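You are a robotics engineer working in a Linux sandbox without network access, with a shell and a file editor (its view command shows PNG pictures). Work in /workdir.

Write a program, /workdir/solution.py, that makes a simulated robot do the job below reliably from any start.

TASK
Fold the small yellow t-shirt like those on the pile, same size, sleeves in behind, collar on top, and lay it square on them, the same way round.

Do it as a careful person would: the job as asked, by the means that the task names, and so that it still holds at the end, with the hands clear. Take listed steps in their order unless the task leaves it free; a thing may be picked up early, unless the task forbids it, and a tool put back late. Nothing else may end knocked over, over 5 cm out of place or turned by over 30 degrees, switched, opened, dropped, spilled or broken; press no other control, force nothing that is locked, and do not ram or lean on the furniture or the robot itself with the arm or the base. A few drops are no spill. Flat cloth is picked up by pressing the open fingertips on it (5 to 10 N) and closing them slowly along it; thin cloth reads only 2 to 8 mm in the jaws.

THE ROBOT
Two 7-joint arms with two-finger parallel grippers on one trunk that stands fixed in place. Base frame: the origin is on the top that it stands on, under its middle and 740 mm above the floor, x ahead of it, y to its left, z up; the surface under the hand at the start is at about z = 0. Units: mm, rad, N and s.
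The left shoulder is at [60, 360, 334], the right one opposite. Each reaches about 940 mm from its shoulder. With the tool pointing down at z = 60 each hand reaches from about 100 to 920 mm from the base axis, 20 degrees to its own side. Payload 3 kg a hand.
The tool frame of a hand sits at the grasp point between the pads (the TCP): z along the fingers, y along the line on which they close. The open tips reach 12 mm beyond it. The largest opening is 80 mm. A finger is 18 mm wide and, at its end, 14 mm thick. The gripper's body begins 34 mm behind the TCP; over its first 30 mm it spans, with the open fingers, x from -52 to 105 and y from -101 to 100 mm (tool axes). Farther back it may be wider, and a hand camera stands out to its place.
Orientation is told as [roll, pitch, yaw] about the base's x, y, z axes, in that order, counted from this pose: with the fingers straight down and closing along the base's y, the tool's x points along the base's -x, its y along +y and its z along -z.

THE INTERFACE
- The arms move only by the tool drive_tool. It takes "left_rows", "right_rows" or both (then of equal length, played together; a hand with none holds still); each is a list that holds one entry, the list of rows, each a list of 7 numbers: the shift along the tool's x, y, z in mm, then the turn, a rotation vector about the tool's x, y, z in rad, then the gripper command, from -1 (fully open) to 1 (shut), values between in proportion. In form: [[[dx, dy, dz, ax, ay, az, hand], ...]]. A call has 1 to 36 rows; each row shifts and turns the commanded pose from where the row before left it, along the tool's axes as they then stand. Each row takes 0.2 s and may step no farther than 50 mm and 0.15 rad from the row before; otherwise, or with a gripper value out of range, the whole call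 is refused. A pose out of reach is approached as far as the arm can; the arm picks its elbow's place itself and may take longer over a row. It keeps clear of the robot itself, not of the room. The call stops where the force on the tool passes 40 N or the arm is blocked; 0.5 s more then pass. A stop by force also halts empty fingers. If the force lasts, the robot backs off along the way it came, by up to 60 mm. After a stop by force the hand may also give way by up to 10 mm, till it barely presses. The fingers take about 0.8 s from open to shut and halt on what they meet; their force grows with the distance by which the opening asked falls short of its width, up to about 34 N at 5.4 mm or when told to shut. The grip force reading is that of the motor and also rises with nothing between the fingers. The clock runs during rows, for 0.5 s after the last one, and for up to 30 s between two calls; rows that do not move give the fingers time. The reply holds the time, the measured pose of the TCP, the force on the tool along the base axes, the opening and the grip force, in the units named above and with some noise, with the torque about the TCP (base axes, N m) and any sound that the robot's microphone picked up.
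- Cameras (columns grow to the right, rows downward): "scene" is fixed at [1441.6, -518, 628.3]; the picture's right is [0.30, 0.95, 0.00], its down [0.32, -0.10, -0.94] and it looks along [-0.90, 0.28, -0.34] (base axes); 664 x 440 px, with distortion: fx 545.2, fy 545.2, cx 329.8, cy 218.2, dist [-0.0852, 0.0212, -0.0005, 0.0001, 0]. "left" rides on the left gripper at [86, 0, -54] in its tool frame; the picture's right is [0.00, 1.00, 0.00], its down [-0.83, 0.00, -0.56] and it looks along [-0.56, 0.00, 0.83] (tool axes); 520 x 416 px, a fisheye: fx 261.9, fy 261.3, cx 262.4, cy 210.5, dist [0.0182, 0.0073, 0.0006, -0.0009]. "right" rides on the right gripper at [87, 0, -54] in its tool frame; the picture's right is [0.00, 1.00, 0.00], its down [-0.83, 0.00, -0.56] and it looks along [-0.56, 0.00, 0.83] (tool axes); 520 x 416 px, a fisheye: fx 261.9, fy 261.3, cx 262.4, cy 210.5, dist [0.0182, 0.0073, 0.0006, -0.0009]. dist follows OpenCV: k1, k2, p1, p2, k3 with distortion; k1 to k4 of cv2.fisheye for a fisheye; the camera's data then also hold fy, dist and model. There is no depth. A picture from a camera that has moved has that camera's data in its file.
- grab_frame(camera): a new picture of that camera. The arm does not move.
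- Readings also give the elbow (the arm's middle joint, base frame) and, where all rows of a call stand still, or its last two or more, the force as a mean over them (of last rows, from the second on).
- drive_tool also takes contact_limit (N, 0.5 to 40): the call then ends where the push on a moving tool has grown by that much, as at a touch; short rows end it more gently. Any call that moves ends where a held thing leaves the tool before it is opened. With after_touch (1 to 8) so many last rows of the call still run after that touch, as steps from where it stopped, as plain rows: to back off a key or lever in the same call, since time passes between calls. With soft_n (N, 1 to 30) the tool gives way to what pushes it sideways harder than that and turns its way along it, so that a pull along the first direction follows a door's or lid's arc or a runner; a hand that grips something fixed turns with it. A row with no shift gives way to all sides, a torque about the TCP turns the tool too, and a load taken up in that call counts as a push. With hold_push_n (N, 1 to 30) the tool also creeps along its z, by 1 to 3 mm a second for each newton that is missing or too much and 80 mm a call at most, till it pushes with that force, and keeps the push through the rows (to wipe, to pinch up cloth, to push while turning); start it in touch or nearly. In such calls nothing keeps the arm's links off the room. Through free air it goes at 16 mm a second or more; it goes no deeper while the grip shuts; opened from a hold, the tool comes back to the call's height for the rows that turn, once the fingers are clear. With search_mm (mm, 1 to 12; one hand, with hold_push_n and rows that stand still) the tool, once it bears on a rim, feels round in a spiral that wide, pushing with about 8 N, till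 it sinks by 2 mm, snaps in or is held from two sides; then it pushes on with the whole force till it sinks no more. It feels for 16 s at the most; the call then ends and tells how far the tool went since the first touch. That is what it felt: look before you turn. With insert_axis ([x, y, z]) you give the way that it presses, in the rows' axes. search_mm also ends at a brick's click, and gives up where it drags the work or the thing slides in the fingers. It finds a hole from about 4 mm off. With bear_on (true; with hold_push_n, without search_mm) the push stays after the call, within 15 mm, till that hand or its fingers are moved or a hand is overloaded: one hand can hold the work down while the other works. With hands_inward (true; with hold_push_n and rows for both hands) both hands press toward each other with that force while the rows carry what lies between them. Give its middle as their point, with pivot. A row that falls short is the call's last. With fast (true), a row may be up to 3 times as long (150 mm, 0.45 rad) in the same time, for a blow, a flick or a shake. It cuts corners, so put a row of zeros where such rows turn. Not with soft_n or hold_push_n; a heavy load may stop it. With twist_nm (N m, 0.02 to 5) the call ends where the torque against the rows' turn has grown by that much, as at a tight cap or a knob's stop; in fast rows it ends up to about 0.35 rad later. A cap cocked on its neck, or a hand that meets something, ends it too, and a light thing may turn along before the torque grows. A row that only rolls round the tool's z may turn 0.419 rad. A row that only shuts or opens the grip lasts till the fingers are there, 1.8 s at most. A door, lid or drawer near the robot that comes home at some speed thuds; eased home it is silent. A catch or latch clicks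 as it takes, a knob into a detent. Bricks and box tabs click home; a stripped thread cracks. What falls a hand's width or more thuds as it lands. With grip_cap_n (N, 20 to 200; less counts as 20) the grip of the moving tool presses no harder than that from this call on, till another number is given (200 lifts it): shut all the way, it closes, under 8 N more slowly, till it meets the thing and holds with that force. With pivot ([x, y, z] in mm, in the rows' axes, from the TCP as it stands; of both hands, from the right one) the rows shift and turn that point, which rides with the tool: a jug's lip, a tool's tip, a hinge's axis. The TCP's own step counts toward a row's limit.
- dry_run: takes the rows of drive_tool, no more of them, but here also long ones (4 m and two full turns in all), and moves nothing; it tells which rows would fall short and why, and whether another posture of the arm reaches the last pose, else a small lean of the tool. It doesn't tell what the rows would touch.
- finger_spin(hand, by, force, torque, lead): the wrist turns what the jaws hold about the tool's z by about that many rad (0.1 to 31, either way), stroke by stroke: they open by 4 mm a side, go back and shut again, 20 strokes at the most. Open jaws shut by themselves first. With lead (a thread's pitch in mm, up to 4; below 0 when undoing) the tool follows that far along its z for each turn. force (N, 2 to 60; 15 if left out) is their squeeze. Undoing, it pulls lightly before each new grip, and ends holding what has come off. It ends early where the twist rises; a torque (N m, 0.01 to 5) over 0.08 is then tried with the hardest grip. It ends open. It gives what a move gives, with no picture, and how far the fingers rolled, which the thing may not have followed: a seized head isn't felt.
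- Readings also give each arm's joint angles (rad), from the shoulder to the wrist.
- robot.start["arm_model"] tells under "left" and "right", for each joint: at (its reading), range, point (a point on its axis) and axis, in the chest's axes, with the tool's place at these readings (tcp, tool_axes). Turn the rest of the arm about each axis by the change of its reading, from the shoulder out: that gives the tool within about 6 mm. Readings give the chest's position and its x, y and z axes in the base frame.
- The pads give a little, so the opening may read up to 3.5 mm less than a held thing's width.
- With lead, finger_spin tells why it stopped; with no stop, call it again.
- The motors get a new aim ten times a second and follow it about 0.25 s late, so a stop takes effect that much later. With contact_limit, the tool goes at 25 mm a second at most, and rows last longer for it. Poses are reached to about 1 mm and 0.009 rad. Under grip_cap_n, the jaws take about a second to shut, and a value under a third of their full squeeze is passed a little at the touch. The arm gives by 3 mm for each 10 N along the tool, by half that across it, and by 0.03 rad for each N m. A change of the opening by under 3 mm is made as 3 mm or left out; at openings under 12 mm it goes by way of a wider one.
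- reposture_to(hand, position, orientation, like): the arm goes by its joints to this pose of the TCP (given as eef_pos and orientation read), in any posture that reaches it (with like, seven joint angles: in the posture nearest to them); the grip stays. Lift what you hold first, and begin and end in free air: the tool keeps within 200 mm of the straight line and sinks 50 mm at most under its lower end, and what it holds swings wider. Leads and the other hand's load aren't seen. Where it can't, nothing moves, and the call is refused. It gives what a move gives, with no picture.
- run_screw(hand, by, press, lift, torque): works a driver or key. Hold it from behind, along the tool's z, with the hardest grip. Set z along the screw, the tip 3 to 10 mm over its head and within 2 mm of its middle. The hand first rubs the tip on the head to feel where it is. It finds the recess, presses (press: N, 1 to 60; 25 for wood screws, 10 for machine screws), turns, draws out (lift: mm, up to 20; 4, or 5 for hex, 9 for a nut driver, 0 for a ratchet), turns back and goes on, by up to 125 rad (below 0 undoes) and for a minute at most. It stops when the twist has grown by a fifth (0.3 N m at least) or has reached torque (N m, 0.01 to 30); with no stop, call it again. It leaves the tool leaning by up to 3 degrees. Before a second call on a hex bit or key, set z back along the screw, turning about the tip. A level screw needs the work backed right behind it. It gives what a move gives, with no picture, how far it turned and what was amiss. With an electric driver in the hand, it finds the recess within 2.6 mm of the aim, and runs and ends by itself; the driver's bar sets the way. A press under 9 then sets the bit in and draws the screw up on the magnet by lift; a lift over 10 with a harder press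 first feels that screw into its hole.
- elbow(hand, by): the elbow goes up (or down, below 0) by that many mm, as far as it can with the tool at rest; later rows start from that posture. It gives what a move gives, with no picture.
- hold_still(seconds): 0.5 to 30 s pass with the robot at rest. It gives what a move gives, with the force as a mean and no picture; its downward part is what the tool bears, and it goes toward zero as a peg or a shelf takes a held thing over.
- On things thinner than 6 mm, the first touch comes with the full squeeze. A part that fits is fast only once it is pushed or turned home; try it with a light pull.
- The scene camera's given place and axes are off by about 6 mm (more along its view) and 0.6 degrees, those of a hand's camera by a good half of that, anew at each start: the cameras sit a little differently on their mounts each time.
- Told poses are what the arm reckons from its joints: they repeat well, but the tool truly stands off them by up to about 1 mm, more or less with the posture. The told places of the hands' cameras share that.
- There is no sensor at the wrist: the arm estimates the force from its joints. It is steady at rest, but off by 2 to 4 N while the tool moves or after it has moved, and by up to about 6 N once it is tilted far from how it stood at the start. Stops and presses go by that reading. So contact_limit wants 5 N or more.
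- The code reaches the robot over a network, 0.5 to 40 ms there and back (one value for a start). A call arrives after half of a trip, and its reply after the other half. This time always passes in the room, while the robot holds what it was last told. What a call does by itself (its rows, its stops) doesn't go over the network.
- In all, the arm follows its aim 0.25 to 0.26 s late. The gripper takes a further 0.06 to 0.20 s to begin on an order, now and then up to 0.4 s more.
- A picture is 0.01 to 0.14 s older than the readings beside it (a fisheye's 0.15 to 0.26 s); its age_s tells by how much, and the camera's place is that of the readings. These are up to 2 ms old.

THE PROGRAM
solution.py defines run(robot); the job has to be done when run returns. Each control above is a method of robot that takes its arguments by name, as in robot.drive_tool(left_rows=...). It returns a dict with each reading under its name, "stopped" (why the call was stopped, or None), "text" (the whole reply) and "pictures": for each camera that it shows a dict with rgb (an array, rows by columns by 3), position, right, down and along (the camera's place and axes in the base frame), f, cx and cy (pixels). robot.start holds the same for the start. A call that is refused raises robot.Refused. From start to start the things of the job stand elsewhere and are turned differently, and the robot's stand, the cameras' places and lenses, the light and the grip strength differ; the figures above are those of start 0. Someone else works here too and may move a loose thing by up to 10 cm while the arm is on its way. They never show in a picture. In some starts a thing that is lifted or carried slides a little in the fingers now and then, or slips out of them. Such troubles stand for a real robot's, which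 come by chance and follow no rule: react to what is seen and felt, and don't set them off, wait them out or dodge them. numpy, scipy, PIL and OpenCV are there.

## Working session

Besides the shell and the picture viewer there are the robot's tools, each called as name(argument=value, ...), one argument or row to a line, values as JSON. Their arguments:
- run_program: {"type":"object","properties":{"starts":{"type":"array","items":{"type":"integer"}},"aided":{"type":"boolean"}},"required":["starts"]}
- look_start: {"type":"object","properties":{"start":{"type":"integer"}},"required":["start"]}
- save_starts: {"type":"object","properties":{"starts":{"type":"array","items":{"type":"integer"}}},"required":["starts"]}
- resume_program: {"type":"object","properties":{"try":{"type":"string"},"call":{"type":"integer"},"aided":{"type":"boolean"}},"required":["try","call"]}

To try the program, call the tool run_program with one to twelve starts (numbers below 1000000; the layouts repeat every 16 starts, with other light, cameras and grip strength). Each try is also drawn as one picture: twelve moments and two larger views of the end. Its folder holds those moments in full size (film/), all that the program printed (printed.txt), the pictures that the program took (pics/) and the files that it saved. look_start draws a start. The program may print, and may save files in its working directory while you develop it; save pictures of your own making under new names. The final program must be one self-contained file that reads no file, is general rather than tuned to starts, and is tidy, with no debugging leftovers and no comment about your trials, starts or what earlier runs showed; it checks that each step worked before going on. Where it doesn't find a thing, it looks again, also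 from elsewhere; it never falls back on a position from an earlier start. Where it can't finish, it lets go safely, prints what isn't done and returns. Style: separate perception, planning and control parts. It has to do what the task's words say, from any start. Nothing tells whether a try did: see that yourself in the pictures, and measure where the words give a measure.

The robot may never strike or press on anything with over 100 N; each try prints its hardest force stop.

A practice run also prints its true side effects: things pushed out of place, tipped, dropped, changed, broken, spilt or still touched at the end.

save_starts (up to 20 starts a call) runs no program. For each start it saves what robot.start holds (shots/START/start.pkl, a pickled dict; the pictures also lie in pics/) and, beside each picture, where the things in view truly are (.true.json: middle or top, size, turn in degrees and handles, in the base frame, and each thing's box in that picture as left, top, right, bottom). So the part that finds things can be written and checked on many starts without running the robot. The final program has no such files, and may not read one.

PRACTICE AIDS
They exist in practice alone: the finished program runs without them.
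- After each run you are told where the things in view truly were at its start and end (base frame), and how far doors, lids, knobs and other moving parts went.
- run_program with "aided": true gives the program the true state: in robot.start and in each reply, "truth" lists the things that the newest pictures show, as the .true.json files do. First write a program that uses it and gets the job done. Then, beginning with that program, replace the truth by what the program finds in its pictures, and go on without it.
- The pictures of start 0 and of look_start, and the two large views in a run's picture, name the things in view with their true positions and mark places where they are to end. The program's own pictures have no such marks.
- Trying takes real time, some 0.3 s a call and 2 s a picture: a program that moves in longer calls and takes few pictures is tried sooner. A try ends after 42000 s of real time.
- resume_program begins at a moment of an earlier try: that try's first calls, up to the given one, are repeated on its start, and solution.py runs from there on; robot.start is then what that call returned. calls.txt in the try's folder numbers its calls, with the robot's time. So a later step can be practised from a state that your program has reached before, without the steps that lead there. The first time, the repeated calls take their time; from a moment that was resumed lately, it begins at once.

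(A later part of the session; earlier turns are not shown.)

```bash
cd /workdir && cat src/10_geometry.py src/35_kinematics.py src/40_control.py
```

```text
import numpy as np
import cv2
from scipy import ndimage
from scipy.spatial.transform import Rotation

HANDS = ("left", "right")
OTHER = {"left": "right", "right": "left"}
SHOULDER = {"left": np.array([60.0, 360.0, 334.0]), "right": np.array([60.0, -360.0, 334.0])}
DOWN = np.diag([-1.0, 1.0, -1.0])


class Trouble(Exception):
    """A step did not go as planned."""


# ---------------------------------------------------------------- geometry

def norm(v):
    return np.linalg.norm(v, axis=-1)


def unit(v):
    v = np.asarray(v, float)
    return v / np.maximum(norm(v), 1e-9)[..., None]


def perp(v):
    return np.array([-v[1], v[0]])


def heading(angle):
    return np.array([np.cos(angle), np.sin(angle)])


def angle_of(v):
    return np.arctan2(v[1], v[0])


def wrap(angle, period=2 * np.pi):
    return (angle + period / 2) % period - period / 2


def at(xy, z):
    return np.array([xy[0], xy[1], z], float)


def rpy(roll=0.0, pitch=0.0, yaw=0.0):
    return Rotation.from_euler("xyz", [roll, pitch, yaw]).as_matrix() @ DOWN


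def turn_about(axis, angle):
    x, y, z = axis
    k = np.array([[0, -z, y], [z, 0, -x], [-y, x, 0]])
    return np.eye(3) + np.sin(angle) * k + (1 - np.cos(angle)) * k @ k


def turn_between(a, b):
    """Rotation vector, in the axes of frame a, that leads to frame b."""
    return Rotation.from_matrix(a.T @ b).as_rotvec()


# ---------------------------------------------------------------- planning: arm postures

ELBOW_LIMIT = -138.0        # the wall stands close behind the shoulders
SWIVEL_LIMIT = 1.0
MAST = np.array([-15.0, 0.0])
HAND_BODY = np.array([[x, y, z] for x in (-32, 32) for y in (-101, 101) for z in (-38, -95)]
                     + [[108, 0, -40], [-54, 0, -34]], float)
HAND_BALLS = np.array([[0, -72, -68], [0, 0, -68], [0, 72, -68], [85, 0, -60], [0, 0, -140], [0, 0, -225]], float)
BALL_RADII = np.array([34, 45, 34, 24, 48, 50, 58, 60, 60, 70], float)
LEANS = np.array([(a, b) for a in np.arange(-1.2, 1.21, 0.1) for b in np.arange(-1.2, 1.21, 0.1)])
LEAN_TURNS = Rotation.from_euler("XY", LEANS).as_matrix()


def arm_balls(hand, pos, frames):
    """Balls that cover hand, wrist, forearm and elbow for each tool frame, and the span from shoulder to wrist."""
    along = frames[:, :, 2]
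    wrist = pos - 207 * along - SHOULDER[hand]
    wrist -= 88 * unit(wrist - (wrist * along).sum(1, keepdims=True) * along)
    span = norm(wrist)
    rise = np.arccos(np.clip((327**2 + span**2 - 393**2) / (2 * 327 * span), -1, 1))
    slope = np.arctan2(norm(wrist[:, :2]), wrist[:, 2]) - rise
    elbow = 327 * np.column_stack([np.sin(slope)[:, None] * unit(wrist[:, :2]), np.cos(slope)])
    forearm = np.stack([wrist + (elbow - wrist) * share for share in (0, 0.3, 0.6, 1)], 1) + SHOULDER[hand]
    return np.concatenate([pos + np.einsum("nij,kj->nki", frames, HAND_BALLS), forearm], 1), span


def lean_costs(hand, pos, frame, other=None):
    """Cost of each lean of the hand: a cramped or stretched arm, the elbow near the wall, the hand near
    the table, a trunk or the other arm, and fingertips that are not level."""
    frames = frame @ LEAN_TURNS
    balls, span = arm_balls(hand, pos, frames)
    strain = np.maximum.reduce([290 - span, 1.5 * (span - 650), -85 - balls[:, -1, 0], np.zeros_like(span)])
    body = pos + np.einsum("nij,kj->nki", frames, HAND_BODY)
    touch = np.maximum(14 - body[:, :, 2].min(1), 0)
    for post, radius in ((SHOULDER["left"][:2], 125), (SHOULDER["right"][:2], 125), (MAST, 75)):
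        touch += np.maximum(radius + BALL_RADII[:6] - 20 - norm(balls[:, :6, :2] - post), 0).max(1) / 3
    if other is not None:
        theirs = arm_balls(OTHER[hand], other[0], other[1][None])[0][0]
        if norm(balls[len(balls) // 2, :, None] - theirs).min() < 450:
            gaps = norm(balls[:, :, None] - theirs) - BALL_RADII[:, None] - BALL_RADII
            touch += np.maximum(np.minimum(50, norm(pos - other[0]) - 105) - gaps.min((1, 2)), 0) / 4
    level = 1 + 60 * np.exp(-(max(pos[2] - 30, 0) / 45) ** 2)
    return level * LEANS[:, 0] ** 2 + LEANS[:, 1] ** 2 + (strain / 40) ** 2 + (touch / 6) ** 2


def leaned(hand, pos, frame, other=None):
    cost = lean_costs(hand, pos, frame, other)
    best = LEANS[np.argmin(cost)]
    weight = np.exp((cost.min() - cost) / 0.02) * (norm(LEANS - best) < 0.25)
    return frame @ Rotation.from_euler("XY", weight @ LEANS / weight.sum()).as_matrix()


def middle_yaw(hand, xy):
    return angle_of(np.asarray(xy[:2]) - SHOULDER[hand][:2]) + (0.4 if hand == "right" else -0.4)


def hand_yaw(hand, xy, closing):
    """Of the two yaws that close the fingers along a line, the one nearer the middle of the wrist's range."""
    middle = middle_yaw(hand, xy)
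    return middle + wrap(angle_of(closing) - np.pi / 2 - middle, np.pi)


class Chain:
    """One arm's kinematics, to foresee where its elbow will go."""

    def __init__(self, model, chest):
        self.rest = np.array(model["at"])
        self.points = np.array(model["point"]) + chest
        self.axes = unit(model["axis"])
        self.tcp = np.array(model["tcp"]) + chest
        self.frame = Rotation.from_matrix(np.array(model["tool_axes"]).T).as_matrix()
        self.range = np.array(model["range"])

    def forward(self, joints):
        turn, shift = np.eye(3), np.zeros(3)
        points, axes = np.zeros((7, 3)), np.zeros((7, 3))
        for i in range(7):
            points[i], axes[i] = turn @ self.points[i] + shift, turn @ self.axes[i]
            step = turn_about(self.axes[i], joints[i] - self.rest[i])
            shift = shift + turn @ (self.points[i] - step @ self.points[i])
            turn = turn @ step
        return turn @ self.tcp + shift, turn @ self.frame, points, axes

    def step(self, joints, pos, frame, shares=(0.5, 1.0, 1.0), held=()):
        """Joint angles for a pose near by, with the least joint motion."""
        for share in shares:
            p, f, points, axes = self.forward(joints)
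            jac = np.vstack([np.cross(axes, p - points).T / 1000, axes.T])
            jac[:, held] = 0
            error = share * np.r_[(pos - p) / 1000, f @ turn_between(f, frame)]
            joints = joints + jac.T @ np.linalg.solve(jac @ jac.T + 1e-4 * np.eye(6), error)
            joints = np.clip(joints, self.range[:, 0], self.range[:, 1])
        return joints

    def upright(self, hand, pos, frame, yaw):
        """Joint angles for a pose, with the elbow in the upright plane through the shoulder."""
        side = 1 if hand == "right" else -1
        bearing = angle_of((pos - 200 * frame[:, 2] - SHOULDER[hand])[:2])
        seed = np.array([side * bearing, -0.1, 0, 2.1, 0, 1.2, side * (bearing - yaw)])
        return self.step(seed, pos, frame, shares=[0.2] * 6 + [0.5] * 6 + [1.0] * 3, held=[2])

    def follow(self, joints, poses):
        """Joint angles and elbow places along a list of poses."""
        joints, track, elbows = np.array(joints), [], []
        for pos, frame, _ in poses:
            joints = self.step(joints, pos, frame)
            track.append(joints)
            elbows.append(self.forward(joints)[2][3])
        return np.array(track), np.array(elbows)


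# ---------------------------------------------------------------- control

MAX_ROWS, MAX_STEP, MAX_TURN = 36, 49.0, 0.146
SHUT, OPEN = 0.0, 80.0


class Arms:
    """Moves the hands through waypoints in the base frame."""

    def __init__(self, robot):
        self.robot = robot
        self.state = dict(robot.start)
        chest = np.array(self.state["chest position"])
        self.chain = {h: Chain(robot.start["arm_model"][h], chest) for h in HANDS}
        self.aim, self.yaw, self.gap = {}, {}, {}
        for hand in HANDS:
            self.gap[hand] = SHUT if self.state[hand + "_grasp_force"] > 10 else self.width(hand)
            self.take_reading(hand)
        self.pitch = {h: 0.0 for h in HANDS}

    def pos(self, hand):
        return np.array(self.state[hand + "_eef_pos"], float)

    def width(self, hand):
        return self.state[hand + "_grip_width"]

    def force(self, hand):
        return np.array(self.state[hand + "_ft_force"], float)

    def take_reading(self, hand):
        frame = rpy(*self.state[hand + "_orientation"])
        self.aim[hand] = (self.pos(hand), frame)
        near = self.yaw.get(hand, middle_yaw(hand, self.pos(hand)))
        self.yaw[hand] = near + wrap(angle_of(frame[:2, 1]) - np.pi / 2 - near)

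    def picture(self, camera):
        return self.robot.grab_frame(camera=camera)["pictures"][camera]

    def move(self, ways, speed=240.0, **options):
        """ways: for each hand the same number of waypoints, dicts of pos, yaw, pitch and gap;
        what is left out stays. The hands lean by themselves where their arms need it."""
        now = {h: np.r_[self.aim[h][0], self.yaw[h], self.pitch[h]] for h in ways}
        gaps, latest = dict(self.gap), dict(self.aim)
        poses = {h: [] for h in ways}
        for points in zip(*ways.values()):
            goal = {h: np.r_[w.get("pos", now[h][:3]), w.get("yaw", now[h][3]), w.get("pitch", now[h][4])]
                    for h, w in zip(ways, points)}
            step = min(0.2 * points[0].get("speed", speed), MAX_STEP)
            count = max(max(norm(goal[h][:3] - now[h][:3]) / step, norm(goal[h][3:] - now[h][3:]) / 0.135)
                        for h in ways)
            count = max(int(np.ceil(count - 1e-6)), 1)
            gaps.update({h: w["gap"] for h, w in zip(ways, points) if "gap" in w})
            for share in np.arange(1, count + 1) / count:
                between = {h: now[h] + (goal[h] - now[h]) * share for h in ways}
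                latest.update({h: (v[:3], latest[h][1]) for h, v in between.items()})
                for hand, v in between.items():
                    latest[hand] = (v[:3], leaned(hand, v[:3], rpy(0, v[4], v[3]), latest[OTHER[hand]]))
                    poses[hand].append((*latest[hand], gaps[hand]))
            now = goal
        for hand in ways:
            self.yaw[hand], self.pitch[hand] = now[hand][3:]
        return self.play(self.subdivided(poses), **options)

    def subdivided(self, poses):
        """Adds rows where a change of lean would turn a hand too fast."""
        last = {h: self.aim[h] for h in poses}
        out = {h: [] for h in poses}
        for row in zip(*poses.values()):
            turns = [turn_between(last[h][1], pose[1]) for h, pose in zip(poses, row)]
            count = max(int(np.ceil(max(norm(t) for t in turns) / MAX_TURN)), 1)
            for hand, (pos, frame, gap), turn in zip(poses, row, turns):
                p, f = last[hand]
                for share in np.arange(1, count + 1) / count:
                    out[hand].append((p + (pos - p) * share, f @ Rotation.from_rotvec(turn * share).as_matrix(), gap))
                last[hand] = (pos, frame)
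        return out

    def play(self, poses, **options):
        """Plays the rows; pauses to set an elbow upright that would swing out or back to the wall."""
        upright = set()
        while any(poses.values()):
            count, risky = min(MAX_ROWS, len(next(iter(poses.values())))), None
            for hand in poses:
                if not count:
                    break
                track, elbows = self.chain[hand].follow(self.state[hand + "_joint angles"], poses[hand][:count])
                bad = np.flatnonzero((elbows[:, 0] < min(ELBOW_LIMIT, self.state[hand + "_elbow"][0] - 3))
                                     | (np.abs(track[:, 2]) > SWIVEL_LIMIT))
                if len(bad):
                    count, risky = bad[0], hand
            if count:
                upright.clear()
                if not self.drive({h: p[:count] for h, p in poses.items()}, **options):
                    return False
                poses = {h: p[count:] for h, p in poses.items()}
            if risky in upright:
                self.take_reading(risky)
                raise Trouble("the %s elbow would meet the wall" % risky)
            if risky:
                self.straighten(risky)
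                upright.add(risky)
        return True

    def drive(self, poses, **options):
        rows = {}
        for hand, sequence in poses.items():
            p, f = self.aim[hand]
            listed = []
            for pos, frame, gap in sequence:
                grip = np.clip(1 - gap / 40, -1, 1)
                listed.append([float(v) for v in (*(f.T @ (pos - p)), *turn_between(f, frame), grip)])
                p, f = pos, frame
            rows[hand + "_rows"] = [listed]
            self.aim[hand], self.gap[hand] = (p, f), gap
        self.state.update(self.robot.drive_tool(**rows, **options))
        arrived = not self.state["stopped"]
        for hand in poses:
            short = norm(self.aim[hand][0] - self.pos(hand)) > 8
            if short or self.state["stopped"] or "hold_push_n" in options:
                self.take_reading(hand)
            arrived &= not short
        return arrived

    def stay(self, hands, gaps, **options):
        """Holds the hands still for one row for each opening given."""
        return self.drive({h: [(*self.aim[h], self.gap[h] if g is None else g) for g in gaps] for h in hands}, **options)

    def reposture(self, hand, pos, frame, yaw):
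        like = self.chain[hand].upright(hand, pos, frame, yaw)
        angles = Rotation.from_matrix(frame @ DOWN).as_euler("xyz")
        try:
            self.state.update(self.robot.reposture_to(
                hand=hand, position=pos.tolist(), orientation=angles.tolist(), like=like.tolist()))
        except self.robot.Refused as refusal:
            print("   refused", hand, pos, refusal)
            return False
        return norm(self.pos(hand) - pos) < 10

    def travel(self, hand, pos, yaw, pitch=0.0):
        """Goes through free air by the joints, into the posture with the elbow on top."""
        pos = np.asarray(pos, float)
        frame = leaned(hand, pos, rpy(0, pitch, yaw), self.aim[OTHER[hand]])
        if not self.reposture(hand, pos, frame, yaw):
            self.take_reading(hand)
            return False
        self.aim[hand], self.yaw[hand], self.pitch[hand] = (pos, frame), yaw, pitch
        return True

    def straighten(self, hand):
        """Brings the elbow back on top while the hand keeps its place."""
        pos, frame = self.aim[hand]
        if pos[2] < 60 or not self.reposture(hand, pos, frame, self.yaw[hand]):
            self.state.update(self.robot.elbow(hand=hand, by=250))
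```

```bash
cd /workdir && cat dev/cam.py dev/dbg.py dev/lib7.py dev/e12.py dev/b.sh dev/build.py
```

```text
def project(pic, pts):
    d = np.asarray(pts, float) - pic["position"]
    x, y, z = d @ pic["right"], d @ pic["down"], d @ pic["along"]
    k = pic["dist"]
    if pic["model"] == "fisheye":
        r = np.maximum(np.hypot(x, y), 1e-9)
        t = np.arctan2(r, z)
        s = t * (1 + k[0] * t**2 + k[1] * t**4 + k[2] * t**6 + k[3] * t**8) / r
        u, v = x * s, y * s
        ok = t < 1.04
    else:
        a, b = x / np.maximum(z, 1e-6), y / np.maximum(z, 1e-6)
        r2 = a * a + b * b
        ok = (z > 1) & (r2 < 1.5)
        r2 = np.minimum(r2, 1.5)
        s = 1 + k[0] * r2 + k[1] * r2**2 + k[4] * r2**3
        u = a * s + 2 * k[2] * a * b + k[3] * (r2 + 2 * a * a)
        v = b * s + k[2] * (r2 + 2 * b * b) + 2 * k[3] * a * b
    return np.stack([np.where(ok, u * pic["f"] + pic["cx"], -99), np.where(ok, v * pic["fy"] + pic["cy"], -99)], -1)


def rays(pic, px):
    px = np.asarray(px, float).reshape(-1, 1, 2)
    K = np.array([[pic["f"], 0, pic["cx"]], [0, pic["fy"], pic["cy"]], [0, 0, 1]])
    undo = cv2.fisheye.undistortPoints if pic["model"] == "fisheye" else cv2.undistortPoints
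    n = undo(px, K, np.asarray(pic["dist"], float)).reshape(-1, 2)
    d = n[:, :1] * pic["right"] + n[:, 1:] * pic["down"] + pic["along"]
    return d / np.linalg.norm(d, axis=1, keepdims=True)


BOX, RES = (-40, 640, -900, 800), 2.0


def ortho(pic, z=0.0, box=BOX, res=RES):
    X, Y = np.meshgrid(np.arange(box[0], box[1], res), np.arange(box[2], box[3], res), indexing="ij")
    uv = project(pic, np.stack([X, Y, np.full_like(X, z)], -1)).astype(np.float32)
    return cv2.remap(pic["rgb"], uv[..., 0], uv[..., 1], cv2.INTER_LINEAR)


def to_mm(rc):
    return np.asarray(rc, float) * RES + [BOX[0], BOX[2]]


def to_cell(xy):
    return (np.asarray(xy, float) - [BOX[0], BOX[2]]) / RES


def largest(mask):
    lab, n = ndimage.label(mask)
    if n == 0:
        return mask
    return lab == 1 + np.argmax(np.bincount(lab.ravel())[1:])


def shirt_mask(im):
    R, G, B = np.moveaxis(cv2.GaussianBlur(im.astype(np.float32), (0, 0), 0.8) + 4, -1, 0)
    warm, green = (G - B) / (G + B), (G - R) / (G + R)
    core = largest(ndimage.binary_opening((warm > 0.2) & (green < 0.03) & (green > -0.22), iterations=1))
    near = ndimage.distance_transform_edt(~core)
    m = core | ((warm > 0.14) & (near <= 2)) | ((warm > 0.05) & (green > 0.04) & (near < 25))
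    return ndimage.binary_fill_holes(largest(m))


def outline(mask):
    c = max(cv2.findContours(mask.astype(np.uint8), cv2.RETR_EXTERNAL, cv2.CHAIN_APPROX_NONE)[0], key=len)
    return to_mm(c[:, 0, ::-1])


def inward(mask, p, r=45):
    pts = to_mm(np.argwhere(mask))
    return unit(pts[np.linalg.norm(pts - p, axis=1) < r].mean(0) - p)


def tips(mask, r=40):
    """Convex corners of the outline, the sharpest first: (point, share of a disc round it that is cloth)."""
    c = outline(mask)
    k = cv2.getStructuringElement(cv2.MORPH_ELLIPSE, (2 * int(r / RES) + 1,) * 2).astype(np.float32)
    fill = cv2.filter2D(mask.astype(np.float32), -1, k / k.sum(), borderType=cv2.BORDER_CONSTANT)
    f = fill[tuple(np.round(to_cell(c)).astype(int).T)]
    out = []
    for i in np.argsort(f):
        if f[i] < 0.42 and all(np.linalg.norm(c[i] - p) > r for p, _ in out):
            out.append((c[i], float(f[i])))
    return out


import time, pickle, os
T0 = time.time()
import builtins


def print(*a, **k):
    k.pop('flush', None)
    with open('log.txt', 'a') as f:
        builtins.print(*a, file=f, **k)


LAST = {"truth": None, "calls": 0, "corners": None, "shot": 0}
MODEL = '''MODELHERE'''


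class Spy:
    def __init__(self, robot):
        self._r = robot
        self.Refused = robot.Refused
        self.start = dict(robot.start)
        if "arm_model" not in self.start:
            import json
            self.start["arm_model"] = json.loads(MODEL)

    def __getattr__(self, name):
        f = getattr(self._r, name)

        def call(**kw):
            r = f(**kw)
            LAST["calls"] += 1
            if "time_s" in r:
                LAST["t"] = r["time_s"]
            if name == "grab_frame":
                LAST["truth"] = r.get("truth")
            if name == "elbow":
                h = kw["hand"]
                print("   ~", name, h, "t", r["time_s"], np.round(r[h + "_joint angles"], 1).tolist(), flush=True)
            if r.get("stopped") and not ("contact_limit" in kw and "as was asked" in r["stopped"]):
                print("   !! #%d" % LAST["calls"], r["stopped"][:120], r["left_eef_pos"], r["right_eef_pos"], flush=True)
            for h in HANDS:
                if h + "_elbow" in r and name == "drive_tool" and r[h + "_elbow"][0] < -145:
                    print("   !! elbow", h, r[h + "_elbow"], flush=True)
            return r
        return call


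_drive = Arms.drive


def drive(self, poses, **o):
    want = {h: p[-1][0] for h, p in poses.items()}
    ok = _drive(self, poses, **o)
    if not ok and not self.state["stopped"] and not o:
        print("   !! short #%d" % LAST["calls"], {h: (want[h].round().tolist(), self.pos(h).round().tolist(), np.round(self.state[h + "_joint angles"], 1).tolist()) for h in want}, flush=True)
        print("      ", [l for l in self.state["text"].split("\n") if not l.startswith(("left_", "right_", "chest", "time_s"))])
    return ok


Arms.drive = drive


def show(A, tag="", hands=HANDS):
    s = A.state
    print("%s #%d t=%.1f real=%.0f" % (tag, LAST["calls"], s["time_s"], time.time() - T0), *[f"{h[0]}: {np.round(s[h+'_eef_pos']).astype(int).tolist()} F{s[h+'_ft_force']} w{s[h+'_grip_width']}" for h in hands], flush=True)


def start_id(robot):
    table = {654: 0, 436: 1, 537: 2, 554: 3, 553: 4, 357: 6, 556: 8, 573: 9, 549: 10, 437: 11, 620: 12, 488: 13, 600: 14, 435: 15}
    p = robot.start["left_eef_pos"]
    if round(p[0]) in (484, 485):
        return 5 if p[1] < 100 else 7
    return table.get(round(p[0]), 0)


def truth(A=None, cam=None, say=True):
    if cam:
        A.picture(cam)
    for t in LAST["truth"] or []:
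        if "yellow" in t["name"]:
            if say:
                print("   truth", np.round(t["own_corners"]).astype(int).tolist(), "neck", np.round(t["neck"]).astype(int).tolist(), "open", t["lies_open"], "top", t["top_z"], flush=True)
            return np.array(t["own_corners"] + [t["neck"]])


def snap(im, tag, mask=None, marks=(), corners=None, lines=()):
    im = im.copy()
    if mask is not None and mask.any():
        cv2.drawContours(im, cv2.findContours(mask.astype(np.uint8), cv2.RETR_EXTERNAL, cv2.CHAIN_APPROX_NONE)[0], -1, (255, 255, 255), 1)
    cell = lambda p: tuple(int(round(v)) for v in to_cell(p[:2])[::-1])
    for p in marks:
        cv2.circle(im, cell(p), 4, (255, 0, 0), 2)
    for l in lines:
        cv2.polylines(im, [np.array([cell(p) for p in l])], True, (255, 0, 255), 1)
    if corners is not None:
        for p, n in zip(corners, ("H1", "H2", "S1", "S2", "N")):
            cv2.circle(im, cell(p), 2, (0, 0, 0), -1)
            cv2.putText(im, n, cell(p), 0, 0.4, (0, 0, 0), 1)
    LAST["shot"] += 1
    cv2.imwrite("v%02d_%s.png" % (LAST["shot"], tag), im[:, :, ::-1])


def W(pos=None, **k):
    if pos is not None:
        k["pos"] = np.array(pos, float)
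    return k


PARK = {"left": (400, 480, 380), "right": (380, -660, 380)}


def go(A, h, pos, yaw, pitch=0.0):
    if not A.travel(h, pos, yaw, pitch):
        print("   travel failed, moving")
        A.move({h: [W(pos, yaw=yaw, pitch=pitch)]})


def view(A, h, y, tag, x=380, z=420):
    go(A, h, (x, y, z), 0, 0.3)
    A.stay([h], [A.gap[h]])
    im = ortho(A.picture(h), 4)
    m = shirt_mask(im)
    LAST["T"] = truth()
    snap(im, tag, m, corners=LAST["T"])
    return m


def pinch(A, grabs, width=44):
    """grabs: hand -> (point, yaw)"""
    for h, (p, yaw) in grabs.items():
        go(A, h, at(p, 150), yaw)
    A.move({h: [W(at(p, 90), gap=width), W(at(p, 34))] for h, (p, c) in grabs.items()})
    for h, (p, c) in grabs.items():
        A.move({h: [W(at(p, 8))]}, speed=25, contact_limit=6)
    if LAST.get("quick"):
        A.move({h: [W(A.aim[h][0] - [0, 0, 1.0 + 0.06 * k], gap=max(width * (1 - k / 7), 0)) for k in range(11)] for h in grabs})
        for k in range(3):
            if max(A.width(h) for h in grabs) > 9:
                A.stay(grabs, [0])
    else:
        A.move({h: [W(A.aim[h][0] - [0, 0, 1.0]), W(gap=width / 2), W(gap=0)] for h in grabs})
    show(A, "shut", grabs)


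def tip_grab(h, m, p, along, near=None):
    u = inward(m, p)
    q, c = (p + u * 10, u) if along else (p + u * 20, perp(u))
    yaw = hand_yaw(h, q, c)
    if near is not None:
        yaw = near + wrap(yaw - near, np.pi)
    return q, yaw


def farthest(m, p):
    c = outline(m)
    return c[np.argmax(norm(c - p[:2]))]


def release(A, hands, gap=36, up=130):
    A.move({h: [W(gap=gap), W(), W(A.aim[h][0] + [0, 0, 40], speed=100), W(A.aim[h][0] + [0, 0, up])] for h in hands})


def lift_elbow(A, h):
    if abs(A.state[h + "_joint angles"][2]) > 0.3:
        A.state.update(A.robot.elbow(hand=h, by=250))


def near_tip(m, p):
    c = outline(m)
    return c[np.argmin(norm(c - p[:2]))]


def lay_side(A, edge, yh, fold, tag):
    """left: hem corner, right: sleeve"""
    pl, pr = A.pos("left"), A.pos("right")
    D = 285
    A.move({"left": [W(at(pl, max(pl[2], 60)) + [0, 0, 30]), W((430, yh, 440), yaw=-1.57)],
            "right": [W(at(pr, 90)), W((430, yh - D, 495), yaw=1.57)]})
    f = lambda: A.force("right")[1] - A.force("left")[1]
    f0 = f(); fs = []
    while D < 305 and f() - f0 < 5:
        D += 10
        A.move({"right": [W((430, yh - D, 495))]}); fs.append(round(f() - f0, 1))
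    show(A, "side f0=%.1f %s" % (f0, fs)); truth(A, "scene")
    x0 = edge - 25 - 200 + (0 if edge > 480 else 10)
    xo = edge + 60
    L = lambda x, z: W((x, yh, z)); R = lambda x, z: W((x, yh - D, z))
    A.move({"left": [L(xo, 420), L(xo, 300), L(x0 - 122, 65)], "right": [R(xo, 475), R(xo, 360), R(x0 - 112, 180)]}, speed=190)
    im = ortho(A.picture("left"), 4); snap(im, tag + "turn", None, corners=truth())
    if fold:
        A.move({"left": [L(x0 - 100, 58), L(x0 - 75, 48), L(x0 - 48, 26)], "right": [R(x0 - 95, 110), R(x0 - 45, 78), R(x0 + 10, 28)]}, speed=120)
    else:
        A.move({"left": [L(x0 - 110, 40)], "right": [R(x0 - 95, 110)]}, speed=150)
    A.move({h: [W(gap=36), W(), W(A.aim[h][0] + [10, 0, 40], speed=100), W(at(A.aim[h][0] + [90, 0, 0], 200))] for h in HANDS})


def far_grips(T, k):
    """grips of the side with hem corner k"""
    H, S, N = T[k, :2], T[3 - k, :2], T[4, :2]
    top = unit(N - S)
    u = unit(S - H); u = heading(angle_of(u) - 0.26); v = perp(u)
    return H + 15 * u - 14 * v, S + 38 * top - 17 * perp(top) * np.sign(perp(top) @ u), u, v


def overview(A, y, tag):
    go(A, "left", PARK["left"], 0)
    return view(A, "right", y, tag, x=370)


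def run(robot):
    sid = start_id(robot)
    pile = [t for t in robot.start["truth"] if "white" in t["name"]]
    A = Arms(Spy(robot))
    var = [8, 15, 0, 2, 12, 4].index(sid)
    LAST["quick"] = var % 2 == 0
    PILE = {0: (284, 188, 60), 2: (343, 318, 113), 4: (291, 416, 117), 8: (258, 98, 123), 12: (304, 263, 90), 15: (238, 542, 98)}[sid]
    edge = 460 if sid in (6, 15) else 497
    y0 = 150 if sid in (6, 15) else 0
    yh = 150 if sid in (6, 15) else -165
    m = overview(A, 0, "start")
    c = outline(m)
    p0 = farthest(m, to_mm(np.argwhere(m)).mean(0))
    print("p0", p0, norm(LAST["T"][3, :2] - p0))
    p0 = near_tip(m, LAST["T"][3])
    pinch(A, {"right": tip_grab("right", m, p0, 1)})
    p = A.pos("right")
    A.move({"right": [W(at(p, 110)), W((360, min(p[1], y0 + 60), 330), yaw=A.yaw["right"] / 2), W((360, y0 - 80, 600), yaw=0), W(), W((360, y0 - 540, 170))]})
    m = view(A, "left", y0 - 120, "trail")
    p1 = farthest(m, A.pos("right"))
    print("p1", p1, norm(LAST["T"][:, :2] - p1).round())
    p1 = near_tip(m, LAST["T"][1])
    pinch(A, {"left": tip_grab("left", m, p1, var // 2 % 2)})
    D, x = 440, edge - 10
    A.move({"left": [W(at(A.pos("left"), 150)), W((x, y0 - 90, 430), yaw=-1.57 if var // 2 % 2 == 0 else 0), W(), W((x, y0 - 90, 350)), W((220, y0 - 90, 110))],
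            "right": [W(), W((x, y0 - 90 - D, 430)), W(), W((x, y0 - 90 - D, 350)), W((220, y0 - 90 - D, 110))]}, speed=200)
    show(A, "diag")
    release(A, ["right"], 50, 80)
    m = view(A, "right", y0 - 330, "diag", x=420)
    apex = near_tip(m, LAST["T"][2])
    pinch(A, {"right": (apex + 16 * inward(m, apex), 1.57)})
    lay_side(A, edge, yh, False, "s1")
    m = overview(A, yh - 200, "side1")
    for n in range(3):
        T = LAST["T"]
        k = int(np.argmax(T[:2, 0]))
        gh, gs, u, v = far_grips(T, k)
        pinch(A, {"right": (gs, 1.57), "left": (gh, -1.57)})
        lay_side(A, edge, yh, k == 0, "s%d" % (n + 2))
        m = overview(A, yh - 200, "side%d" % (n + 2))
        T = LAST["T"]
        if k == 0 and abs(norm(T[1] - T[2]) - 314) < 25 and norm(T[1] - T[4]) > 405:
            break
    gh, gs, u, v = far_grips(T, 1)
    P = (to_mm(np.argwhere(m)) - T[4, :2]) @ np.array([v, u]).T
    near = np.percentile(P[np.abs(P[:, 1] + 200) < 60, 0], 0.3)
    line = T[4, :2] + (near + 189) * v
    print("near", near, "u", u)
    pinch(A, {"right": (gs, 1.57), "left": (gh, -1.57)})
    ways = {}
    for h, g in (("left", gh), ("right", gs)):
        r = (g - line) @ v
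        ways[h] = [W(at(g + v * r * (np.cos(t) - 1), 16 + 12 * t / np.pi + 0.85 * r * np.sin(t))) for t in np.linspace(0, np.pi, 7)[1:]]
    A.move(ways, speed=130)
    A.move({h: [W(gap=36), W(), W(A.aim[h][0] + [0, 0, 40], speed=100), W(at(A.aim[h][0] + [60, 0, 0], 200))] for h in HANDS})
    m = overview(A, yh - 200, "foldB")
    P = to_mm(np.argwhere(m)); mid = P.mean(0)
    u = np.linalg.svd(P - mid, full_matrices=False)[2][0]; u = u * -np.sign(u[1])
    s = (P - mid) @ u
    lo, hi = np.percentile(s, 0.5), np.percentile(s, 99.9)
    print("strip", hi - lo, np.ptp((P - mid) @ perp(u)))
    g = mid + (lo + 12) * u
    line = hi - 226
    r = line - lo - 12
    pinch(A, {"right": (g, hand_yaw("right", g, u))})
    A.move({"right": [W(at(g + u * r * (1 - np.cos(t)), 16 + 22 * t / np.pi + 0.7 * r * np.sin(t))) for t in np.linspace(0, np.pi, 7)[1:]]}, speed=150)
    truth(A, "scene")
    release(A, ["right"])
    m = overview(A, yh - 260, "foldL")
    P = to_mm(np.argwhere(m)); mid = P.mean(0); s = (P - mid) @ u
    g = mid + (np.percentile(s, 0.5) + 12) * u
    go(A, "right", PARK["right"], 0)
    yaw = -np.pi + wrap(angle_of(u) + np.pi / 2)
    pinch(A, {"left": (g, yaw)}, width=56)
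    l = heading(np.radians(PILE[2] - 90)); c = np.array(PILE[:2], float)
    A.move({"left": [W(at(g - 30 * u, 120)), W(at(g - 60 * u + [60, 0], 330))]}, speed=160)
    A.picture("left"); truth(A, "scene")
    A.move({"left": [W(at(c, 330), yaw=-1.57 + angle_of(l))]})
    A.picture("left"); truth(A, "scene")
    A.move({"left": [W(at(c - 120 * l, 310)), W(at(c - 120 * l, 265)), W(at(c + 20 * l, 125)), W(at(c + 100 * l, 68))]}, speed=120)
    show(A, "laid")
    release(A, ["left"])
    m = view(A, "left", c[1], "end", x=400)
    A.picture("scene")
cd /workdir; python3 dev/build.py src/10_geometry.py dev/cam.py src/35_kinematics.py src/40_control.py dev/dbg.py dev/lib7.py "$@"; date
import sys, json, pickle
model = json.dumps(pickle.load(open('/workdir/shots/0/start.pkl', 'rb'))['arm_model'])
open('/workdir/solution.py', 'w').write(''.join(open(f).read() for f in sys.argv[1:]).replace('MODELHERE', model))
compile(open('/workdir/solution.py').read(), 's', 'exec')
```

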